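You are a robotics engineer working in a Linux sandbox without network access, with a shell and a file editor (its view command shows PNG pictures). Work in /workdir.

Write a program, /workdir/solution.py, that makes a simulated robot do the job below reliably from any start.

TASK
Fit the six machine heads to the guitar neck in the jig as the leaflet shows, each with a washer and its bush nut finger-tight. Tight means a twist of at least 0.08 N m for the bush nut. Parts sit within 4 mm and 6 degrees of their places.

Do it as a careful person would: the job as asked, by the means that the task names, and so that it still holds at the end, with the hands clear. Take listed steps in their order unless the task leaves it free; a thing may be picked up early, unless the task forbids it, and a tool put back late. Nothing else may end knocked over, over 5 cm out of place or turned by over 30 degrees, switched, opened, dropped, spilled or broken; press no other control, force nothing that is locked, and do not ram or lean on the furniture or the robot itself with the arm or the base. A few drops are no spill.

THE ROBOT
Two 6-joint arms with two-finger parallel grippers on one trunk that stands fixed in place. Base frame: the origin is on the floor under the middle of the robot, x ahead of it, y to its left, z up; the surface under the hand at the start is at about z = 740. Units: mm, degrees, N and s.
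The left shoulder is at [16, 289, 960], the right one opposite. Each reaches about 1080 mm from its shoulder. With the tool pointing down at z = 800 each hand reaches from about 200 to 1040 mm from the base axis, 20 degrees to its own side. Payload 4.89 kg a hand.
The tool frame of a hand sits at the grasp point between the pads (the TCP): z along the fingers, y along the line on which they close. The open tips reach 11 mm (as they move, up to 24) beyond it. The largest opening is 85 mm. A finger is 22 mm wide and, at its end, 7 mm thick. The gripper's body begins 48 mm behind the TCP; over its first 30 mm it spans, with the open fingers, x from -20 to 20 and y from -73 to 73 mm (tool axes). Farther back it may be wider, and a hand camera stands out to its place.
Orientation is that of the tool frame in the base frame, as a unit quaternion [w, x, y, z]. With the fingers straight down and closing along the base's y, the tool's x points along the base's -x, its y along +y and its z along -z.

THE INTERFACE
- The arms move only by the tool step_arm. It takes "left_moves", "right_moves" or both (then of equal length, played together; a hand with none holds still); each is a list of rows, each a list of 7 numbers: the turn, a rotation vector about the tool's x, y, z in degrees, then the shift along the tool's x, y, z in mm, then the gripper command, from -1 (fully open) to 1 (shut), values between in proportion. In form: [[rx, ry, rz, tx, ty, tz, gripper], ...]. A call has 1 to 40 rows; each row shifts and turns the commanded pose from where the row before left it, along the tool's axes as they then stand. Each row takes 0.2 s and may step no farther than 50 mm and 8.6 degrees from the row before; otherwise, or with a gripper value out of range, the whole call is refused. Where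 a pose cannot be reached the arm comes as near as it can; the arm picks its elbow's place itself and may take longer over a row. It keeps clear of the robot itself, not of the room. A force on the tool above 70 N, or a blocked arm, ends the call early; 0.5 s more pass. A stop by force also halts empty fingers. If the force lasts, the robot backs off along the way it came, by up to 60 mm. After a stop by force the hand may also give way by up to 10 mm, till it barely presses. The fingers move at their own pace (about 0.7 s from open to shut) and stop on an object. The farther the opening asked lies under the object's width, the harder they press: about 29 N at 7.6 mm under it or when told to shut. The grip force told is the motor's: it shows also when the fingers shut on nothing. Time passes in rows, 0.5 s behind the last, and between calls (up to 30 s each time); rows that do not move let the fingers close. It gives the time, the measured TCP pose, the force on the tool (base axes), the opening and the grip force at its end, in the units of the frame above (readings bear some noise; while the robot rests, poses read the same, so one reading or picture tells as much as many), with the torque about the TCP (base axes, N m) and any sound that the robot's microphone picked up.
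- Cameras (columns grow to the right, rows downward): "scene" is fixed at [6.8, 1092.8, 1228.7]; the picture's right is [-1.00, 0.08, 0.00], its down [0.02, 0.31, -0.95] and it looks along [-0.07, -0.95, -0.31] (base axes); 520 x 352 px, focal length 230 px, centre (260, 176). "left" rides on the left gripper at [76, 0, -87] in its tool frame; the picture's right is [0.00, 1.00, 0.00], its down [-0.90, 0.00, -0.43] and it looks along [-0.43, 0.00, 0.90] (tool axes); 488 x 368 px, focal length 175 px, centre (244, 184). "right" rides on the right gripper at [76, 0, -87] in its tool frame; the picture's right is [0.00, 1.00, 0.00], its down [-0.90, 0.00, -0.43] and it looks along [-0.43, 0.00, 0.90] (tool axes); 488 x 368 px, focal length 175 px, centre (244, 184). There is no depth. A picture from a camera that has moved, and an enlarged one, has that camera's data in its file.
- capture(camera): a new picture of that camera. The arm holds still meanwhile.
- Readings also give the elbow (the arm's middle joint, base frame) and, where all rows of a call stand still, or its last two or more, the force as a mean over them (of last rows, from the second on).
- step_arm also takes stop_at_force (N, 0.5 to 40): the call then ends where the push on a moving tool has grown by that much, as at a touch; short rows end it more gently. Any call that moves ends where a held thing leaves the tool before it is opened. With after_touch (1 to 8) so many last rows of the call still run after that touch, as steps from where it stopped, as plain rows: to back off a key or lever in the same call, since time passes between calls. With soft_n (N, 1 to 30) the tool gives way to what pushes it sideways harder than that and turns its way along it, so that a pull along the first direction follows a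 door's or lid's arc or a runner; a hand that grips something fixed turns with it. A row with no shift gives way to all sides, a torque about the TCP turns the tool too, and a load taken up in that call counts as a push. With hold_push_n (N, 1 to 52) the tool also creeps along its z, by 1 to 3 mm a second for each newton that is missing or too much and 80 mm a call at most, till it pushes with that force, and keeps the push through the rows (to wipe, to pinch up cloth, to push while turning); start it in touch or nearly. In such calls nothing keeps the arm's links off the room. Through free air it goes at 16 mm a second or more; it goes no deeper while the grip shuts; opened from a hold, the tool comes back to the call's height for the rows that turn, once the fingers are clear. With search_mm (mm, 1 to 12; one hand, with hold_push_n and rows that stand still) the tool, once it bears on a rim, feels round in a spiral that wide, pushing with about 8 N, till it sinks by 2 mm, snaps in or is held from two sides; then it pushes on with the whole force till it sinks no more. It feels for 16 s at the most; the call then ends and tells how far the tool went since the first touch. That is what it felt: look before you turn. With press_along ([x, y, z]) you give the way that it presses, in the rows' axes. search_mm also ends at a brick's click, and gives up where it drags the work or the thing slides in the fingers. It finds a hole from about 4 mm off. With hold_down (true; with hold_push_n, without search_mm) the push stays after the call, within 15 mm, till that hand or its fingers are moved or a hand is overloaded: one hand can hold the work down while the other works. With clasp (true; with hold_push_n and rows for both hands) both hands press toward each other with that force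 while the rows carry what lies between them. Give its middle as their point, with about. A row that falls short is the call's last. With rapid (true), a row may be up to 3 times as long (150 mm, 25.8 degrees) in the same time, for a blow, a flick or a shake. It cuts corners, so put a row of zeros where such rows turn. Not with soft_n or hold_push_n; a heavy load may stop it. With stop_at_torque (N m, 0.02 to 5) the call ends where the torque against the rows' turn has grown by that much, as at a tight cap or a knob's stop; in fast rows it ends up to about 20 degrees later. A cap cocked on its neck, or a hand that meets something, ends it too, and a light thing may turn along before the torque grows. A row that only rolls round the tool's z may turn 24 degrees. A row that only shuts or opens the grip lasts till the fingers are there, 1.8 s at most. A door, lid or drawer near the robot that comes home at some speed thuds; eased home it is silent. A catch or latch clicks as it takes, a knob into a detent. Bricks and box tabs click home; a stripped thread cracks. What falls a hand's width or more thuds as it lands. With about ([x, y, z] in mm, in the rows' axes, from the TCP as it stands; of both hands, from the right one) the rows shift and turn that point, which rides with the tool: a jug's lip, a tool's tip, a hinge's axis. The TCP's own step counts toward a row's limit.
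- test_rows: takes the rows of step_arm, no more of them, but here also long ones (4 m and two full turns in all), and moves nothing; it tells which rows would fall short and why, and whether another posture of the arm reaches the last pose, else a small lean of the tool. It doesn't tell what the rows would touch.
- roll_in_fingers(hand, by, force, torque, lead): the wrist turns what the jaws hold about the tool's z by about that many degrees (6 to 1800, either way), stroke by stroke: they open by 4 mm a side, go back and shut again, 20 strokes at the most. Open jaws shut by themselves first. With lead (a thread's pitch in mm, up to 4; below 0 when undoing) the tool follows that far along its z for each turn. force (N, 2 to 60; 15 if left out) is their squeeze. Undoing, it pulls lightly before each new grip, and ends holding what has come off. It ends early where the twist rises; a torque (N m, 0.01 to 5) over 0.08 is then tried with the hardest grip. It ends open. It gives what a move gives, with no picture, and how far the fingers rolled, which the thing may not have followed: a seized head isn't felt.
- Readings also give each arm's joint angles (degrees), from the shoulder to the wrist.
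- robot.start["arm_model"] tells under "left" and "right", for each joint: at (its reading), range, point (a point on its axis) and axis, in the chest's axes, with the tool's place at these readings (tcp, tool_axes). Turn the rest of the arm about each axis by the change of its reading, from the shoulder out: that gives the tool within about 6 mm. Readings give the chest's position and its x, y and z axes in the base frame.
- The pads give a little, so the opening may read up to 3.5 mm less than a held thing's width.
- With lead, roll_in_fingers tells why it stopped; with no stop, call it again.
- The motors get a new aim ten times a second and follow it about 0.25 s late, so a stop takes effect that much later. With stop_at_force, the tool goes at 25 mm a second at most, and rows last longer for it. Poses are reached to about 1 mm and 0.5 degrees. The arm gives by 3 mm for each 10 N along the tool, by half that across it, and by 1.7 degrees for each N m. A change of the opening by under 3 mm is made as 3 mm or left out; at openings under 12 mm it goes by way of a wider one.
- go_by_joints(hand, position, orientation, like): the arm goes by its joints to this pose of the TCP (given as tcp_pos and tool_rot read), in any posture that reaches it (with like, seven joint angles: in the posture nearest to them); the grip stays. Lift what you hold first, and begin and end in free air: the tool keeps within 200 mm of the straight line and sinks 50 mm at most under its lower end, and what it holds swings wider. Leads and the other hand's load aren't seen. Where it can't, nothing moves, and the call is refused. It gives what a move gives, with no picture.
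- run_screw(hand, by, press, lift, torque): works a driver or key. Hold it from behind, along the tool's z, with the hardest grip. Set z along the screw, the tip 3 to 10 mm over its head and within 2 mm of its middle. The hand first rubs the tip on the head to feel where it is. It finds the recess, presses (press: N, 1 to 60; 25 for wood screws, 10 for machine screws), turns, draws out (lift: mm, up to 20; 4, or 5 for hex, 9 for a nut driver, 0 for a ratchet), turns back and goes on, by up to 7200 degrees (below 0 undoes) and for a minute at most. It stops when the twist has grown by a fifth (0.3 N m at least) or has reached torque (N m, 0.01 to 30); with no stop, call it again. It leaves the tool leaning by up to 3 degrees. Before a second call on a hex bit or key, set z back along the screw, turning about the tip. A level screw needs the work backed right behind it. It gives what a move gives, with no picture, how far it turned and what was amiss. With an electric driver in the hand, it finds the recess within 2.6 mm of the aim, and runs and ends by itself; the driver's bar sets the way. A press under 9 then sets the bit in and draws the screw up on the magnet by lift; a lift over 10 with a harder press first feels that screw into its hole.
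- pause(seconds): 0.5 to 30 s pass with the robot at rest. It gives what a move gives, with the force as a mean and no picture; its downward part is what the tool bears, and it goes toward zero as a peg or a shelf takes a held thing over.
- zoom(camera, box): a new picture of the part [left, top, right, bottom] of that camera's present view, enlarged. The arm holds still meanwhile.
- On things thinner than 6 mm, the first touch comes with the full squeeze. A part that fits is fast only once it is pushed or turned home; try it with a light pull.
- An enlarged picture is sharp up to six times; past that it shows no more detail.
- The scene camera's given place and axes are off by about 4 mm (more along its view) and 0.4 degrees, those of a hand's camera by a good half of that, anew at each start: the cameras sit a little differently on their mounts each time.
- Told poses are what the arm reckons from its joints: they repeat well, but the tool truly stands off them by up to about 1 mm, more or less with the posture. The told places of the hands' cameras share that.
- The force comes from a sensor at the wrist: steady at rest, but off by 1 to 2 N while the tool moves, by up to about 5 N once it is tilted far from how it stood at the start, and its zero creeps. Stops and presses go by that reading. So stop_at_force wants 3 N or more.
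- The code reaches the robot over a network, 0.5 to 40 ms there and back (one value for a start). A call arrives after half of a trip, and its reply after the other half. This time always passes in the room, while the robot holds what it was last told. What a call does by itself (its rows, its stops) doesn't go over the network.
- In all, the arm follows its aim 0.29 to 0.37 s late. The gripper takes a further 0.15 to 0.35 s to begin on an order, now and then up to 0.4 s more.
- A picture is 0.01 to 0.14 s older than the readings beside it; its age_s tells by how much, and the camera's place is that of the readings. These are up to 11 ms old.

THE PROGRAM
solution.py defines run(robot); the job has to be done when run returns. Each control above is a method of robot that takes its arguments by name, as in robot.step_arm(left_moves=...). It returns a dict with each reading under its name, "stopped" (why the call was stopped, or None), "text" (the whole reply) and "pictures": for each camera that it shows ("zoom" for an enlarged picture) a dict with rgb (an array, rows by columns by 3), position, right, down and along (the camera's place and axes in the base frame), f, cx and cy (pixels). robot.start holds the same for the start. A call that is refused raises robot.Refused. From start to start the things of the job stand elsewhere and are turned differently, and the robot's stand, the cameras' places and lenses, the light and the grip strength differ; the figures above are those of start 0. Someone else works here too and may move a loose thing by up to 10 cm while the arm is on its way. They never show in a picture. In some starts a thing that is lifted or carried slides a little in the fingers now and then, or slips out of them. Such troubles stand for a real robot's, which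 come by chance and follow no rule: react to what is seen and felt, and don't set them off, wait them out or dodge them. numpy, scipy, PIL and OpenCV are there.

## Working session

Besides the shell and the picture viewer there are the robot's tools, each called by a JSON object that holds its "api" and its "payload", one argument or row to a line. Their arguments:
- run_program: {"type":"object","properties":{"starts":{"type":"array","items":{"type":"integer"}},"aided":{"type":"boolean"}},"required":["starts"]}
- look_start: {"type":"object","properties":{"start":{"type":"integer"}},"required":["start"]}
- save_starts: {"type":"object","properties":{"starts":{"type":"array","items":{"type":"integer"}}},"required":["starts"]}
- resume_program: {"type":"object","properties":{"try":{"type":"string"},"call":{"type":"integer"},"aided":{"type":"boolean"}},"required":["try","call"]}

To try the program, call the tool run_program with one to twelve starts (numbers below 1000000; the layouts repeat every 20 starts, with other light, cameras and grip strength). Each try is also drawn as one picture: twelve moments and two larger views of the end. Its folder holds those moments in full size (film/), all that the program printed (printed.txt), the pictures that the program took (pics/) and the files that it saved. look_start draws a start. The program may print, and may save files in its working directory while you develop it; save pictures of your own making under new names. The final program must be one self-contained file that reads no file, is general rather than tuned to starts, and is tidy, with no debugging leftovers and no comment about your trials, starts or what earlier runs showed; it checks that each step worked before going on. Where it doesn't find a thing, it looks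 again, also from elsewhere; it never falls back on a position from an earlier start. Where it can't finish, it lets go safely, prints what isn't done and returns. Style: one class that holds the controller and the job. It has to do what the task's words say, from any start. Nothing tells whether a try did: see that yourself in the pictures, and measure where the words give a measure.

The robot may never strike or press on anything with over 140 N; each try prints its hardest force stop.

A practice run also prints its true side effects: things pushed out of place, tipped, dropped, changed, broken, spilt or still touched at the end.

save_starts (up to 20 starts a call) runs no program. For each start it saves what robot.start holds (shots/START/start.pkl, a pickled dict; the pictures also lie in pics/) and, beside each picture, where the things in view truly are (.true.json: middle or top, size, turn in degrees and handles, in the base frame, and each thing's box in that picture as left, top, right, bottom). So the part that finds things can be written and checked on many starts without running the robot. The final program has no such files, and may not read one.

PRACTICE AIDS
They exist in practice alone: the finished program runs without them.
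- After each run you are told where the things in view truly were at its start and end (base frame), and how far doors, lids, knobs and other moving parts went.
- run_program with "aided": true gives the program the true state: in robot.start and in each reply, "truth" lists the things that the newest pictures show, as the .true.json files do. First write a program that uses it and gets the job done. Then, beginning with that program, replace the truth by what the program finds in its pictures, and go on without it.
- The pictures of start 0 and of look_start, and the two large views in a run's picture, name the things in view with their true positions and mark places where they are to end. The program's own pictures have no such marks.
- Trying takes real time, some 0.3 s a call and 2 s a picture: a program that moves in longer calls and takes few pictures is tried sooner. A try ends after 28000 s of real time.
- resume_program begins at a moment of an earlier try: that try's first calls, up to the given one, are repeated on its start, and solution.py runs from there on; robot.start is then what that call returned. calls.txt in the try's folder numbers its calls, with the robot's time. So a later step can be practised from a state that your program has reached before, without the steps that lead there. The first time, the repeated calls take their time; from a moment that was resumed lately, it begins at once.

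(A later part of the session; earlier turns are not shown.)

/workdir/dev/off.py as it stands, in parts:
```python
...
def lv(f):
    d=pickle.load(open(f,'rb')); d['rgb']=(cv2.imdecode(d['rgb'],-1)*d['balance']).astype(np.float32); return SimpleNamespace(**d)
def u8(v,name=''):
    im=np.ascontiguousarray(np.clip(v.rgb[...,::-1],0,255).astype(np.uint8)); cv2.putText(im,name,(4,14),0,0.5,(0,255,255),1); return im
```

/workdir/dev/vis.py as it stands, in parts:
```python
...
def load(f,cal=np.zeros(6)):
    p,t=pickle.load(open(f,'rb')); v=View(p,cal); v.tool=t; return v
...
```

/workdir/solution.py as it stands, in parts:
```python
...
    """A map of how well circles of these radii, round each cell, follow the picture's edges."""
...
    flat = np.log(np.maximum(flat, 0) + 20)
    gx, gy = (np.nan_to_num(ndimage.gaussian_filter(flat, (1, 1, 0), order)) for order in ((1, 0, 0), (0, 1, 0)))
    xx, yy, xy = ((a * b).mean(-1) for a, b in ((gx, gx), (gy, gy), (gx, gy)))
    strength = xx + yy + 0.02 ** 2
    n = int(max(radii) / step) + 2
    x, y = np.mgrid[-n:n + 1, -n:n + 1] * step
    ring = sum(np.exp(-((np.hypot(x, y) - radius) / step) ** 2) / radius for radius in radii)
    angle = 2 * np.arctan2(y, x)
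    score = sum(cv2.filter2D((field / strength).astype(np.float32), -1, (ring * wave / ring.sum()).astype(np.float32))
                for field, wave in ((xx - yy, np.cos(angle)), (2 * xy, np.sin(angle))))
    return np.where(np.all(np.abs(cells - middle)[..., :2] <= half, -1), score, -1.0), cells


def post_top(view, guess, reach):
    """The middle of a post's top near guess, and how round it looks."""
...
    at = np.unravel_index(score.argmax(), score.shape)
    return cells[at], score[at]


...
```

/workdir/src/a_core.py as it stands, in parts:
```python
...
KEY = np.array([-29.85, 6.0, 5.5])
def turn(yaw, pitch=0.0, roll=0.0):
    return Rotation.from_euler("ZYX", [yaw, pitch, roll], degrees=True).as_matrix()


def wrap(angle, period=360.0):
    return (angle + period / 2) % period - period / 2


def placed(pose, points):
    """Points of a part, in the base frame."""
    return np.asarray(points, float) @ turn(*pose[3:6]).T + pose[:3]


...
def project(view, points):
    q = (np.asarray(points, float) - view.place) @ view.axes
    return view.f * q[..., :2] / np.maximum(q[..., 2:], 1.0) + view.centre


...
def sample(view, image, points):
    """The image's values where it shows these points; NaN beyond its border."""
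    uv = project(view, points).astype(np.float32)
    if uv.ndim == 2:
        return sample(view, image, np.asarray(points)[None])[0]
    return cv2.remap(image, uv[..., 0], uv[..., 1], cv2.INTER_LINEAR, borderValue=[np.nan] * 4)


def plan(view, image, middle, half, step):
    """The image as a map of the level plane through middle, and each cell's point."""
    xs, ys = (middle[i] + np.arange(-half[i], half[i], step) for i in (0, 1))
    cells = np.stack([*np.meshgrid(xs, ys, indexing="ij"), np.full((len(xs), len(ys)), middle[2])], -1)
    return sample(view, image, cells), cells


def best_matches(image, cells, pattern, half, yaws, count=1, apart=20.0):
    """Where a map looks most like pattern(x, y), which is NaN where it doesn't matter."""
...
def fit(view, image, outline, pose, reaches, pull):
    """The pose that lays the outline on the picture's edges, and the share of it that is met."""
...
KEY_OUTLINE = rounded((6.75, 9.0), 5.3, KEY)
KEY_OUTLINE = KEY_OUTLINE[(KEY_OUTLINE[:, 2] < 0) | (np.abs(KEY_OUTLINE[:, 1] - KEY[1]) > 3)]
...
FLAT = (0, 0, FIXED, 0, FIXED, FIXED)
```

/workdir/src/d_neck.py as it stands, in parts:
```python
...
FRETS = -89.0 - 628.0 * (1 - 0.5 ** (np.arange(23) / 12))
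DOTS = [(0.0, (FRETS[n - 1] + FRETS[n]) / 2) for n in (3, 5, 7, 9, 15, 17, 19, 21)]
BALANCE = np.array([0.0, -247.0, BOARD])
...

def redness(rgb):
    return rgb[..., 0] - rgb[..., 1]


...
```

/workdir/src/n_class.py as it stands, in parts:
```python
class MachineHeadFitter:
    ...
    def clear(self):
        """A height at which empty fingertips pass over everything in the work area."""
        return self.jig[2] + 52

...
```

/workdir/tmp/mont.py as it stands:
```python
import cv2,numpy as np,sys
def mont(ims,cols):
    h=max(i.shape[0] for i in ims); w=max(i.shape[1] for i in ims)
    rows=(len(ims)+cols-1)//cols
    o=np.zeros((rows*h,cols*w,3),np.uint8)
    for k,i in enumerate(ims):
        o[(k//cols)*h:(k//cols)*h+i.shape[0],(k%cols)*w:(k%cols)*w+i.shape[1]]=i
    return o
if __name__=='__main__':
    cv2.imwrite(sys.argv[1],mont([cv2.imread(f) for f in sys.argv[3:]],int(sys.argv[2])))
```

View /workdir/tmp/a.png

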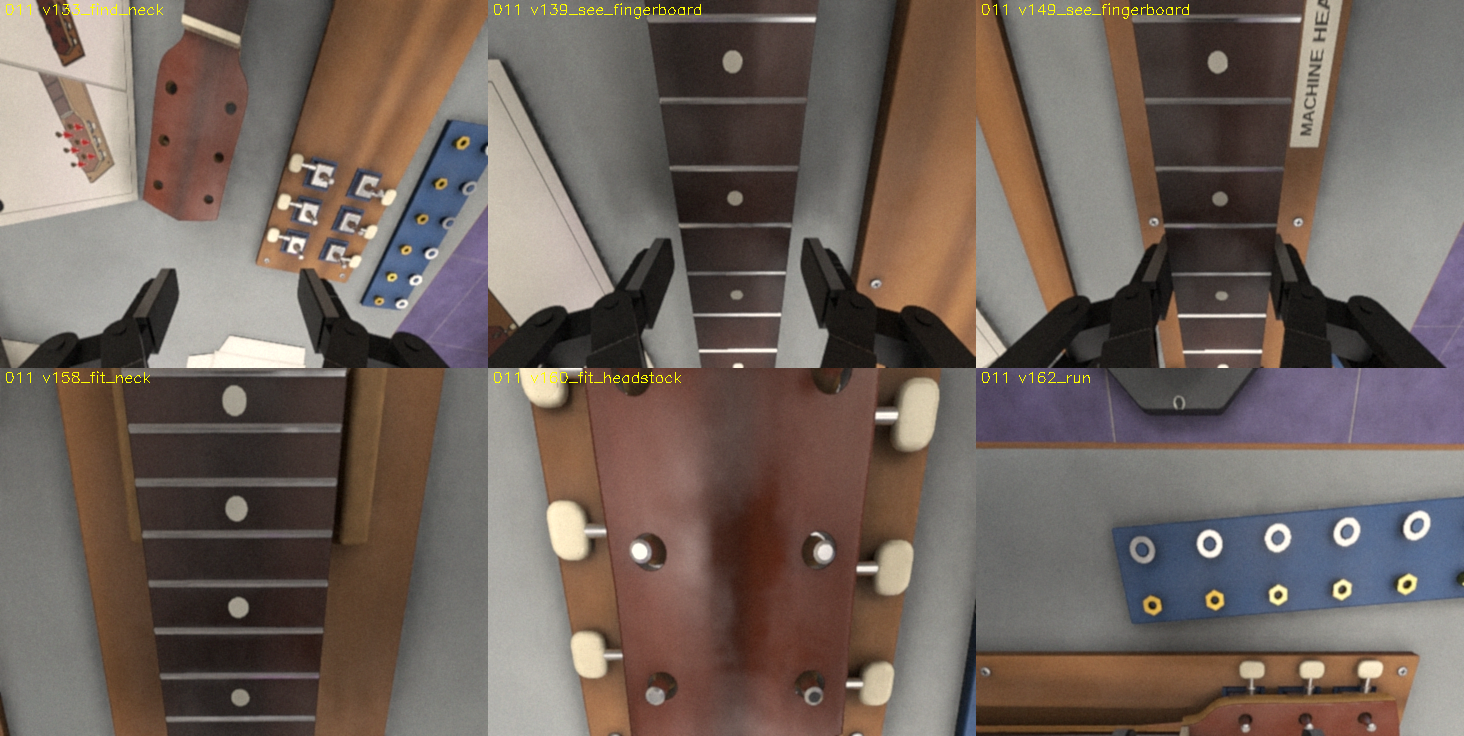

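```bash
cd /workdir; cat > src/b_heads.py <<'E'


def creaminess(rgb):
    red, green, blue = np.moveaxis(rgb, -1, 0)
    return (red + green - 2 * blue) / (red + green + 2 * blue + 20)


def key_pattern(x, y):
    edge = (np.abs(x / 6.7) ** 3 + np.abs(y / 9.0) ** 3) ** (1 / 3)
    return np.where(edge < 1.5, edge < 1, np.nan)


def edge_field(flat):
    """Each cell's edge direction as a complex number of twice its angle; near 1 in size on a clear edge."""
    flat = np.log(np.maximum(flat, 0) + 20)
    gx, gy = (np.nan_to_num(ndimage.gaussian_filter(flat, (1, 1, 0), order)) for order in ((1, 0, 0), (0, 1, 0)))
    return ((gx + 1j * gy) ** 2).mean(-1) / ((gx ** 2 + gy ** 2).mean(-1) + 0.02 ** 2)


def body_evidence(view, pose):
    """How plainly the picture shows the sides of a head's shaft and body."""
    step = max(0.5, 0.6 * np.linalg.norm(view.place - pose[:3]) / view.f)
    x, y = np.mgrid[-30:18:step, -20:20:step]
    along = edge_field(sample(view, view.rgb, placed(pose, np.stack([x, y, np.full_like(x, 5.5)], -1)))).real
    shaft = [-along[(np.abs(x + 17.5) < 4.5) & (np.abs(y - side) < 1.5)].mean() for side in (3.3, 8.7)]
    sides = [-along[(np.abs(x) < 7) & (np.abs(y - side) < 2)].mean() for side in (-12, 12)]
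    ends = [along[(np.abs(y + 4) < 5) & (np.abs(x - end) < 2)].mean() for end in (-10, 10)]
    return float(np.mean(shaft + shaft + sides + ends))


def heads_in(view, middle, half, count):
    """Poses of the upright machine heads on the level surface round middle."""
    level = np.r_[middle[:2], middle[2] + KEY[2]]
    step = max(0.7, (view.place[2] - level[2]) / view.f)
    rgb, cells = plan(view, cv2.GaussianBlur(view.rgb, (0, 0), 0.8), level, half, step)
    cream = creaminess(rgb)
    bright = rgb[..., 1] / np.nanmedian(rgb[..., 1])
    likeness = np.clip(cream + 0.1 * (bright - 1), 0, 0.1) * np.clip((0.24 - cream) / 0.1, 0, 1)
    found = []
    for score, key in best_matches(likeness, cells, key_pattern, (14, 14), range(0, 180, 15), count):
        if score < 0.5:
            break
        pose, met = fit_key(view, np.r_[key[:3] - turn(key[3]) @ KEY, key[3:]], (2.5, 1.5, 1.0), FLAT)
        if met < 0.6:
            continue
        ways = [np.r_[placed(pose, KEY) - turn(pose[3] + swing) @ KEY, pose[3] + swing, 0, 0] for swing in (0, 180)]
        pose, met = fit_key(view, max(ways, key=lambda way: body_evidence(view, way)), (1.0,), FLAT)
        NOTE("key", pose[:4], score, met, [round(body_evidence(view, way), 2) for way in ways])
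        if met > 0.75 and body_evidence(view, pose) > 0.25:
            found.append(pose)
    return found


def fit_key(view, pose, reaches, pull):
    """Fits a head by its key, turning about the key's middle."""
    outline = KEY_OUTLINE - [*KEY[:2], 0, 0, KEY[2], KEY[2]]
    key, met = fit(view, view.rgb[..., 1], outline, np.r_[placed(pose, KEY), pose[3:]], reaches, pull)
    return np.r_[placed(key, -KEY), key[3:]], met
E
cat > src/c_rings.py <<'E'


def roundness(view, middle, half, step, radii):
    """A map of how well circles of these radii, round each cell, follow the picture's edges."""
    flat, cells = plan(view, view.rgb, middle, np.add(half, max(radii) + 1), step)
    n = int(max(radii) / step) + 2
    x, y = np.mgrid[-n:n + 1, -n:n + 1] * step
    ring = sum(np.exp(-((np.hypot(x, y) - radius) / step) ** 2) / radius for radius in radii)
    field, kernel = edge_field(flat), ring / ring.sum() * np.exp(2j * np.arctan2(y, x))
    score = sum(cv2.filter2D(part(field).astype(np.float32), -1, part(kernel).astype(np.float32))
                for part in (np.real, np.imag))
    return np.where(np.all(np.abs(cells - middle)[..., :2] <= half, -1), score, -1.0), cells


def post_top(view, guess, reach):
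    """The middle of a post's top near guess, and how round it looks."""
    score, cells = roundness(view, guess, (reach, reach), 0.15, (2.0, 2.95))
    at = np.unravel_index(score.argmax(), score.shape)
    return cells[at], score[at]
E
cat > tmp/ev_heads.py <<'E'
exec(open('/workdir/dev/off.py').read())
def truth(s):
    T=[]
    for f in glob.glob(f'shots/{s%20}/pics/*.true.json'): T+=json.load(open(f))['things']
    H=np.unique([t['centre'][:2]+[t['yaw']-90] for t in T if t['name']=='machine head'],axis=0)
    return [np.r_[h[:2]+turn(h[2])[:2,:2]@[13.3,-1.5],h[2]] for h in H]
L=[]
def NOTE(*a): L.append(a)
for f in sys.argv[1:]:
    s=int(f.split('start')[1].split('/')[0]); v=lv(f); T=truth(s); L.clear()
    spot=np.r_[v.place[:2],v.jig[2]-12]
    t0=time.time() if 'time' in dir() else 0
    hs=heads_in(v,spot,(190,270),30)
    print(f)
    for l in L:
        key=placed(np.r_[l[1],0,0],KEY)[:2]
        m=[t for t in T if np.linalg.norm(t[:2]+turn(t[2])[:2,:2]@KEY[:2]-key)<5]
        if m or max(l[4])>0.15: print('   ','T' if m else 'f',l[1].round(1),round(l[2],2),round(l[3],2),l[4],wrap(l[1][3]-m[0][2]).round(1) if m else '')
    for t in T:
        u=project(v,np.r_[t[:2],745])
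        if 15<u[0]<470 and 15<u[1]<350 and not any(np.linalg.norm(h[:2]-t[:2])<6 for h in hs): print('    MISSED',t,u)
E
time python3 tmp/ev_heads.py runs/0{08,11}*/v01[79]_survey*
```

```text
runs/008_start0/v017_survey_heads.pkl
    T [ 389.4 -186.8  740.3   85.7] 0.92 1.0 [0.69, -0.12] -1.3
    T [ 394.5 -272.3  740.3  106.8] 0.91 1.0 [0.68, -0.14] 0.8
    T [ 428.3 -346.6  740.3    7.1] 0.87 1.0 [0.61, -0.02] 2.1
    T [ 445.8 -153.2  740.3   67.8] 0.86 1.0 [0.52, -0.11] 4.8
    T [ 447.  -401.9  740.3   -6.6] 0.79 1.0 [0.59, -0.08] 1.4
runs/008_start0/v019_survey_heads.pkl
    T [ 397.8 -478.   740.3  225.1] 0.91 1.0 [-0.18, 0.47] -4.9
    T [ 392.7 -271.8  740.3  108.6] 0.9 0.81 [0.44, -0.36] 2.6
    T [ 427.5 -350.7  740.3   -0.9] 0.9 1.0 [0.34, -0.0] -5.9
    T [ 446.9 -401.8  740.3   -6.7] 0.87 1.0 [0.65, -0.11] 1.3
runs/008_start9/v017_survey_heads.pkl
    T [ 536.1 -300.3  740.1   30.2] 0.83 0.95 [0.57, -0.08] 4.2
    T [ 503.6 -257.6  740.1   -2.3] 0.83 1.0 [0.68, -0.1] -1.3
    T [ 548.8 -197.3  740.1   16. ] 0.81 0.98 [0.7, -0.08] -1.0
    T [510.2 -88.6 740.1   0.4] 0.76 0.9 [0.65, -0.09] -1.6
    T [520.2 -41.6 740.1 350.9] 0.74 0.74 [-0.03, 0.63] 0.9
    f [ 551.3 -224.2  740.1  287.8] 0.64 0.66 [-0.22, 0.17] 
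    MISSED [520.837 -41.787 -10.   ] [302.313 131.148]
runs/008_start9/v019_survey_heads.pkl
    T [ 509.  -413.1  740.1  315.7] 0.89 1.0 [-0.09, 0.72] 1.7
    T [ 537.4 -300.7  740.1   27.2] 0.84 0.81 [0.76, -0.12] 1.2
    T [ 504.2 -256.5  740.1   -1.2] 0.81 0.9 [0.65, -0.14] -0.2
    T [ 549.3 -196.9  740.1   16.2] 0.78 0.95 [0.63, -0.1] -0.8
    f [ 510.5 -229.   740.1   88.8] 0.66 0.74 [0.26, -0.27] 
    f [ 594.  -167.2  740.1  271.5] 0.54 0.71 [-0.11, 0.31] 
runs/011_start0/v017_survey_heads.pkl
    T [ 388.9 -186.7  740.3   86.7] 0.91 1.0 [0.67, -0.15] -0.3
    T [ 395.5 -272.2  740.3  105.1] 0.9 1.0 [0.68, -0.13] -0.9
    T [ 449.  -155.5  740.3   59.9] 0.86 1.0 [0.62, -0.12] -3.1
    T [ 428.4 -347.6  740.3    5.2] 0.86 1.0 [0.66, -0.02] 0.2
    T [ 446.9 -402.1  740.3  352.8] 0.8 1.0 [-0.1, 0.59] 0.8
runs/011_start0/v019_survey_heads.pkl
    T [ 396.3 -271.6  740.3  101.5] 0.92 0.86 [0.5, -0.33] -4.5
    T [ 397.9 -478.5  740.3  226.2] 0.91 1.0 [-0.15, 0.58] -3.8
    T [ 427.6 -349.8  740.3    0.7] 0.9 1.0 [0.3, 0.03] -4.3
    T [ 446.4 -403.   740.3   -9.4] 0.87 0.91 [0.69, -0.14] -1.4
runs/011_start3/v017_survey_heads.pkl
    T [ 439.7 -234.9  740.3  186.1] 0.92 0.93 [-0.25, 0.44] -4.9
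    T [ 434.7 -155.8  740.3   21.4] 0.92 0.9 [0.55, -0.1] 3.4
    T [ 449.2 -326.6  740.3  248. ] 0.91 1.0 [-0.24, 0.53] -1.0
    T [407.4 -90.4 740.3  -6.7] 0.88 0.98 [0.57, -0.04] -1.7
    T [ 417.9 -411.7  740.3  227.6] 0.87 1.0 [-0.24, 0.34] -0.4
    T [ 392.7 -277.3  740.3  343.6] 0.85 0.98 [-0.23, 0.46] 3.6
runs/011_start3/v019_survey_heads.pkl
    T [ 419.1 -412.1  740.3  228.7] 0.92 0.78 [-0.13, 0.47] 0.7
    T [ 452.7 -328.5  740.3  254.4] 0.91 0.95 [-0.07, 0.31] 5.4
    T [ 440.6 -231.8  740.3  179.8] 0.9 0.97 [-0.18, 0.25] -11.2
    T [ 394.  -275.8  740.3  347.3] 0.81 0.95 [-0.16, 0.4] 7.3
    MISSED [ 438.658 -239.065 -169.   ] [403.087 139.725]
runs/011_start9/v017_survey_heads.pkl
    T [ 537.3 -302.5  740.1   25.7] 0.83 1.0 [0.65, -0.09] -0.3
    T [ 548.9 -197.8  740.1   15.2] 0.82 1.0 [0.7, -0.08] -1.8
    T [ 503.6 -257.4  740.1   -1.3] 0.82 1.0 [0.69, -0.15] -0.3
    T [507.9 -93.9 740.1 351. ] 0.77 0.81 [-0.11, 0.18] -11.0
    T [517.2 -47.8 740.1 337.9] 0.74 0.83 [-0.04, 0.2] -12.1
    f [ 590.9 -172.   740.1  266.9] 0.54 0.74 [-0.06, 0.29] 
    MISSED [510.344 -87.035   2.   ] [260.306 120.337]
    MISSED [520.837 -41.787 -10.   ] [303.18  131.472]
runs/011_start9/v019_survey_heads.pkl
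    T [ 506.8 -414.6  740.1  311.6] 0.89 0.9 [-0.1, 0.67] -2.4
    T [ 503.7 -256.9  740.1   -0.8] 0.84 0.84 [0.67, -0.19] 0.2
    T [ 537.6 -304.7  740.1   20.1] 0.83 0.91 [0.39, -0.11] -5.9
    T [ 548.8 -198.2  740.1   14.5] 0.79 0.97 [0.58, -0.09] -2.5
    f [ 510.1 -229.6  740.1   88.8] 0.66 0.78 [0.22, -0.3] 
real	0m10.961s
user	0m9.870s
sys	0m1.197s
```

```bash
cd /workdir; python3 - <<'E'
s=open('src/b_heads.py').read()
a=s.index('        ways = [np.r_'); b=s.index('    return found')
s=s[:a]+'''        ways = [np.r_[placed(pose, KEY) - turn(yaw) @ KEY, yaw, 0, 0]
                for yaw in pose[3] + np.r_[-12:13:4, 168:193:4]]
        evidence = [body_evidence(view, way) for way in ways]
        NOTE("key", ways[np.argmax(evidence)][:4], score, met, max(evidence))
        if max(evidence) > 0.38:
            found.append(ways[np.argmax(evidence)])
'''+s[b:]
open('src/b_heads.py','w').write(s)
E
sed -i 's/max(l\[4\])>0.15/l[4]>0.15/; s/,l\[4\],wrap/,round(l[4],2),wrap/' tmp/ev_heads.py
time python3 tmp/ev_heads.py runs/0{08,11}*/v01[79]_survey* | awk '/ T /{print $(NF-1), $NF; next}{print}' | tr '\n' ';'
cat > tmp/a.py <<'E'
exec(open('/workdir/dev/off.py').read())
L=[]
def NOTE(*a): L.append(a)
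for f in sorted(glob.glob('runs/0[01][18]*/v*_pick_head.pkl')):
    v=lv(f); tip,A=v.tool; L.clear()
    g=np.r_[tip[:2],tip[2]-52,np.degrees(np.arctan2(-A[0,1],A[1,1])),0,0]; g[2]=v.jig[2]-(12 if g[2]<746 else 0)
    hs=heads_in(v,placed(g,KEY*[1,1,0]),(35,35),2)
    print(f[5:22],[(round(l[2],2),round(l[3],2),round(l[4],2)) for l in L],end='; ')
E
python3 tmp/a.py | sed 's/np.float64//g'
```

```text
runs/008_start0/v017_survey_heads.pkl;0.69 -0.8;0.68 0.6;0.61 1.4;0.69 1.3;0.59 1.7;runs/008_start0/v019_survey_heads.pkl;0.72 2.9;0.59 -0.9;0.73 2.3;0.65 2.1;    f [ 436.7 -320.8  740.3   86.2] 0.66 0.74 0.26 ;runs/008_start9/v017_survey_heads.pkl;0.68 0.2;0.68 -1.4;0.7 -0.9;0.66 1.6;0.63 0.3;    f [ 553.3 -224.   740.1  291.2] 0.64 0.66 0.2 ;    f [ 503.4 -284.2  740.1  281.4] 0.61 0.67 0.16 ;    f [ 551.1 -324.8  740.1  313.1] 0.58 0.64 0.19 ;runs/008_start9/v019_survey_heads.pkl;0.72 1.2;0.76 1.5;0.66 3.7;0.71 1.8;    f [ 510.5 -229.   740.1   88.7] 0.66 0.74 0.26 ;    f [ 593.9 -167.1  740.1  271.3] 0.54 0.64 0.32 ;runs/011_start0/v017_survey_heads.pkl;0.67 0.2;0.68 -0.9;0.68 1.1;0.66 -0.7;0.59 -0.4;runs/011_start0/v019_survey_heads.pkl;0.63 -0.1;0.7 0.2;0.67 2.9;0.69 0.1;    f [ 436.5 -320.7  740.3   86.1] 0.65 0.78 0.23 ;runs/011_start3/v017_survey_heads.pkl;0.51 1.6;0.55 2.9;0.53 0.9;0.63 3.3;0.37 -5.0;0.55 -0.4;    f [ 494.5 -221.2  740.3  273.2] 0.58 0.66 0.15 ;    f [ 497.8 -260.1  740.3  102.8] 0.56 0.64 0.17 ;runs/011_start3/v019_survey_heads.pkl;0.49 4.2;0.51 -1.4;0.57 -3.5;0.57 3.1;runs/011_start9/v017_survey_heads.pkl;0.65 0.4;0.7 -1.9;0.69 -0.4;0.66 0.7;0.66 -0.2;    f [ 593.6 -172.4  740.1  271.9] 0.54 0.72 0.34 ;runs/011_start9/v019_survey_heads.pkl;0.76 2.9;0.67 0.3;0.7 0.4;0.71 0.7;    f [ 508.  -229.2  740.1   92.8] 0.66 0.78 0.27 ;008_start0/v025_p [((0.94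), (1.0), 0.54)]; 008_start0/v027_p [((0.95), (0.98), 0.57)]; 008_start0/v043_p [((0.96), (0.97), 0.5)]; 008_start0/v045_p [((0.94), (1.0), 0.59)]; 008_start0/v070_p [((0.95), (1.0), 0.56)]; 008_start0/v086_p [((0.95), (0.97), 0.53)]; 008_start0/v088_p [((0.95), (0.93), 0.54)]; 008_start0/v112_p [((0.97), (0.95), 0.56)]; 008_start9/v021_p [((0.93), (0.95), 0.5)]; 008_start9/v034_p [((0.94), (1.0), 0.52)]; 008_start9/v050_p [((0.94), (0.98), 0.53)]; 008_start9/v052_p [((0.92), (1.0), 0.55)]; 008_start9/v054_p [((0.93), (1.0), 0.52)]; 008_start9/v070_p [((0.94), (0.97), 0.55)]; 008_start9/v088_p [((0.95), (1.0), 0.55)]; 008_start9/v090_p [((0.94), (0.98), 0.54)]; 008_start9/v094_p [((0.93), (0.98), 0.54)]; 008_start9/v096_p [((0.94), (0.98), 0.57)]; 008_start9/v098_p []; 008_start9/v102_p [((0.94), (1.0), 0.54)]; 008_start9/v104_p [((0.93), (0.98), 0.56)]; 008_start9/v108_p [((0.94), (1.0), 0.55)]; 011_start0/v025_p [((0.96), (1.0), 0.56)]; 011_start0/v037_p [((0.96), (0.98), 0.56)]; 011_start0/v049_p [((0.95), (0.97), 0.53)]; 011_start0/v061_p [((0.93), (1.0), 0.57)]; 011_start0/v081_p [((0.96), (1.0), 0.54)]; 011_start0/v099_p []; 011_start0/v107_p []; 011_start0/v109_p []; 011_start0/v117_p []; 011_start3/v025_p [((0.91), (0.91), 0.34)]; 011_start3/v030_p [((0.93), (0.95), 0.47)]; 011_start3/v041_p [((0.92), (0.97), 0.52)]; 011_start3/v053_p [((0.95), (0.93), 0.38)]; 011_start3/v058_p [((0.95), (0.97), 0.51)]; 011_start3/v077_p [((0.92), (0.91), 0.31)]; 011_start3/v082_p [((0.95), (1.0), 0.5)]; 011_start3/v099_p [((0.93), (0.91), 0.31)]; 011_start3/v104_p []; 011_start3/v108_p [((0.92), (0.91), 0.35)]; 011_start3/v113_p [((0.93), (1.0), 0.53)]; 011_start3/v127_p [((0.91), (0.91), 0.29)]; 011_start3/v134_p [((0.92), (0.93), 0.38)]; 011_start3/v141_p [((0.92), (0.91), 0.31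)]; 011_start9/v021_p [((0.94), (0.98), 0.48)]; 011_start9/v023_p [((0.92), (0.97), 0.52)]; 011_start9/v034_p [((0.95), (1.0), 0.53)]; 011_start9/v046_p []; 011_start9/v048_p [((0.92), (0.97), 0.59)]; 011_start9/v061_p [((0.88), (1.0), 0.62)]; 011_start9/v073_p [((0.88), (1.0), 0.62)]; 011_start9/v085_p [((0.88), (1.0), 0.62)]; 011_start9/v098_p [((0.94), (1.0), 0.52)]; 011_start9/v109_p [((0.95), (0.95), 0.56)]; 011_start9/v122_p [((0.95), (0.98), 0.54)]; 
real	0m13.134s
user	0m12.109s
sys	0m1.219s
```

```bash
cd /workdir; python3 - <<'E'
s=open('src/b_heads.py').read()
s=s.replace("if max(evidence) > 0.38:","if score + max(evidence) > 1.12 and max(evidence) > 0.28:").replace('''        NOTE("key", ways''','''        if max(evidence) > 0.25: NOTE("key", ways''')
open('src/b_heads.py','w').write(s)
s=open('src/d_neck.py').read()
s=s.replace('''def redness(''','''def fingerboard_pattern(x, y):
    """The fingerboard round its balance point."""
    y = y + BALANCE[1]
    dots = np.min([np.hypot(x, y - at[1]) for at in DOTS], axis=0) < 3.5
    frets = np.min(np.abs(y[..., None] - FRETS), axis=-1) < 1.5
    return np.where((np.abs(x) < 17) & (np.abs(y - BALANCE[1]) < 140), 2 * dots + frets, np.nan)


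def redness(''')
open('src/d_neck.py','w').write(s)
E
cat > tmp/a.py <<'E'
exec(open('/workdir/dev/off.py').read())
import time
for f in sorted(glob.glob('runs/0[01][18]*/v0[02]3_*.pkl')):
    v=lv(f); t0=time.time()
    j=v.jig if v.jig is not None else np.array([648,154,752.] if 'start9' in f else [548,80,752.])
    im,c=plan(v,np.log(v.rgb[...,1]+20),j[:3]+[150,-250,38],(150,300),1.5)
    print(f,[(round(a,2),b[:4]) for a,b in best_matches(im,c,fingerboard_pattern,(55,145),np.arange(-14,14.1,1.0),2)],round(time.time()-t0,1))
ims=[]
for f in ('runs/011_start9/v162_run.pkl','runs/011_start9/v164_run.pkl'):
    v=lv(f); im=u8(v)
    for radii,z,col in (((4.35,7.5),17.2,(0,0,255)),((3.1,5.8),17.5,(0,255,0))):
        sc,c=roundness(v,np.r_[v.place[:2],740+z],(90,170),0.6,radii)
        out=[]
        for i in range(12):
            at=np.unravel_index(sc.argmax(),sc.shape); out.append(round(float(sc[at]),2)); p=c[at]
            cv2.putText(im,'%d'%(sc[at]*100),tuple(project(v,p).astype(int)+[8,-8 if z<17.3 else 14]),0,.4,col)
            sc[np.linalg.norm(c-p,axis=-1)<12]=-1
        print(out)
    ims.append(im)
cv2.imwrite('tmp/a.png',mont(ims,2))
E
python3 tmp/a.py | sed 's/np.float64//g'
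```

```text
runs/008_start0/v003_find_jig.pkl [((0.79), array([ 695., -113.,  790.,   -2.])), ((0.36), array([ 674. , -111.5,  790. ,   -3. ]))] 0.9
runs/008_start0/v023_survey_heads.pkl [((0.84), array([ 692.681, -115.459,  790.3  ,   -2.   ])), ((0.32), array([ 671.681, -115.459,  790.3  ,    1.   ]))] 0.6
runs/008_start9/v003_find_jig.pkl [((0.63), array([ 795., -135.,  790.,   -4.])), ((0.24), array([ 774. , -133.5,  790. ,   -1. ]))] 0.6
runs/011_start0/v003_find_jig.pkl [((0.79), array([ 695., -113.,  790.,   -2.])), ((0.35), array([ 674. , -111.5,  790. ,   -3. ]))] 0.5
runs/011_start0/v023_survey_heads.pkl [((0.84), array([ 692.664, -115.47 ,  790.3  ,   -2.   ])), ((0.33), array([ 671.664, -115.47 ,  790.3  ,    0.   ]))] 0.6
runs/011_start3/v003_find_jig.pkl [((0.44), array([ 725. , -168.5,  790. ,   -1. ])), ((0.21), array([731.,  -2., 790.,  -3.]))] 0.6
runs/011_start3/v023_survey_heads.pkl [((0.63), array([ 723.791, -165.15 ,  790.3  ,   -1.   ])), ((0.23), array([ 702.791, -163.65 ,  790.3  ,   -2.   ]))] 0.7
runs/011_start9/v003_find_jig.pkl [((0.65), array([ 793.5, -135. ,  790. ,   -3. ])), ((0.25), array([ 772.5, -133.5,  790. ,   -1. ]))] 0.6
runs/011_start9/v023_pick_head.pkl [] 0.0
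[0.98, 0.97, 0.97, 0.97, 0.96, 0.8, 0.79, 0.74, 0.74, 0.73, 0.47, 0.45]
[0.94, 0.94, 0.94, 0.93, 0.93, 0.78, 0.77, 0.75, 0.74, 0.73, 0.59, 0.41]
[0.98, 0.98, 0.97, 0.97, 0.97, 0.8, 0.8, 0.79, 0.76, 0.76, 0.73, 0.53]
[0.94, 0.94, 0.93, 0.93, 0.92, 0.92, 0.78, 0.76, 0.75, 0.74, 0.74, 0.53]
```

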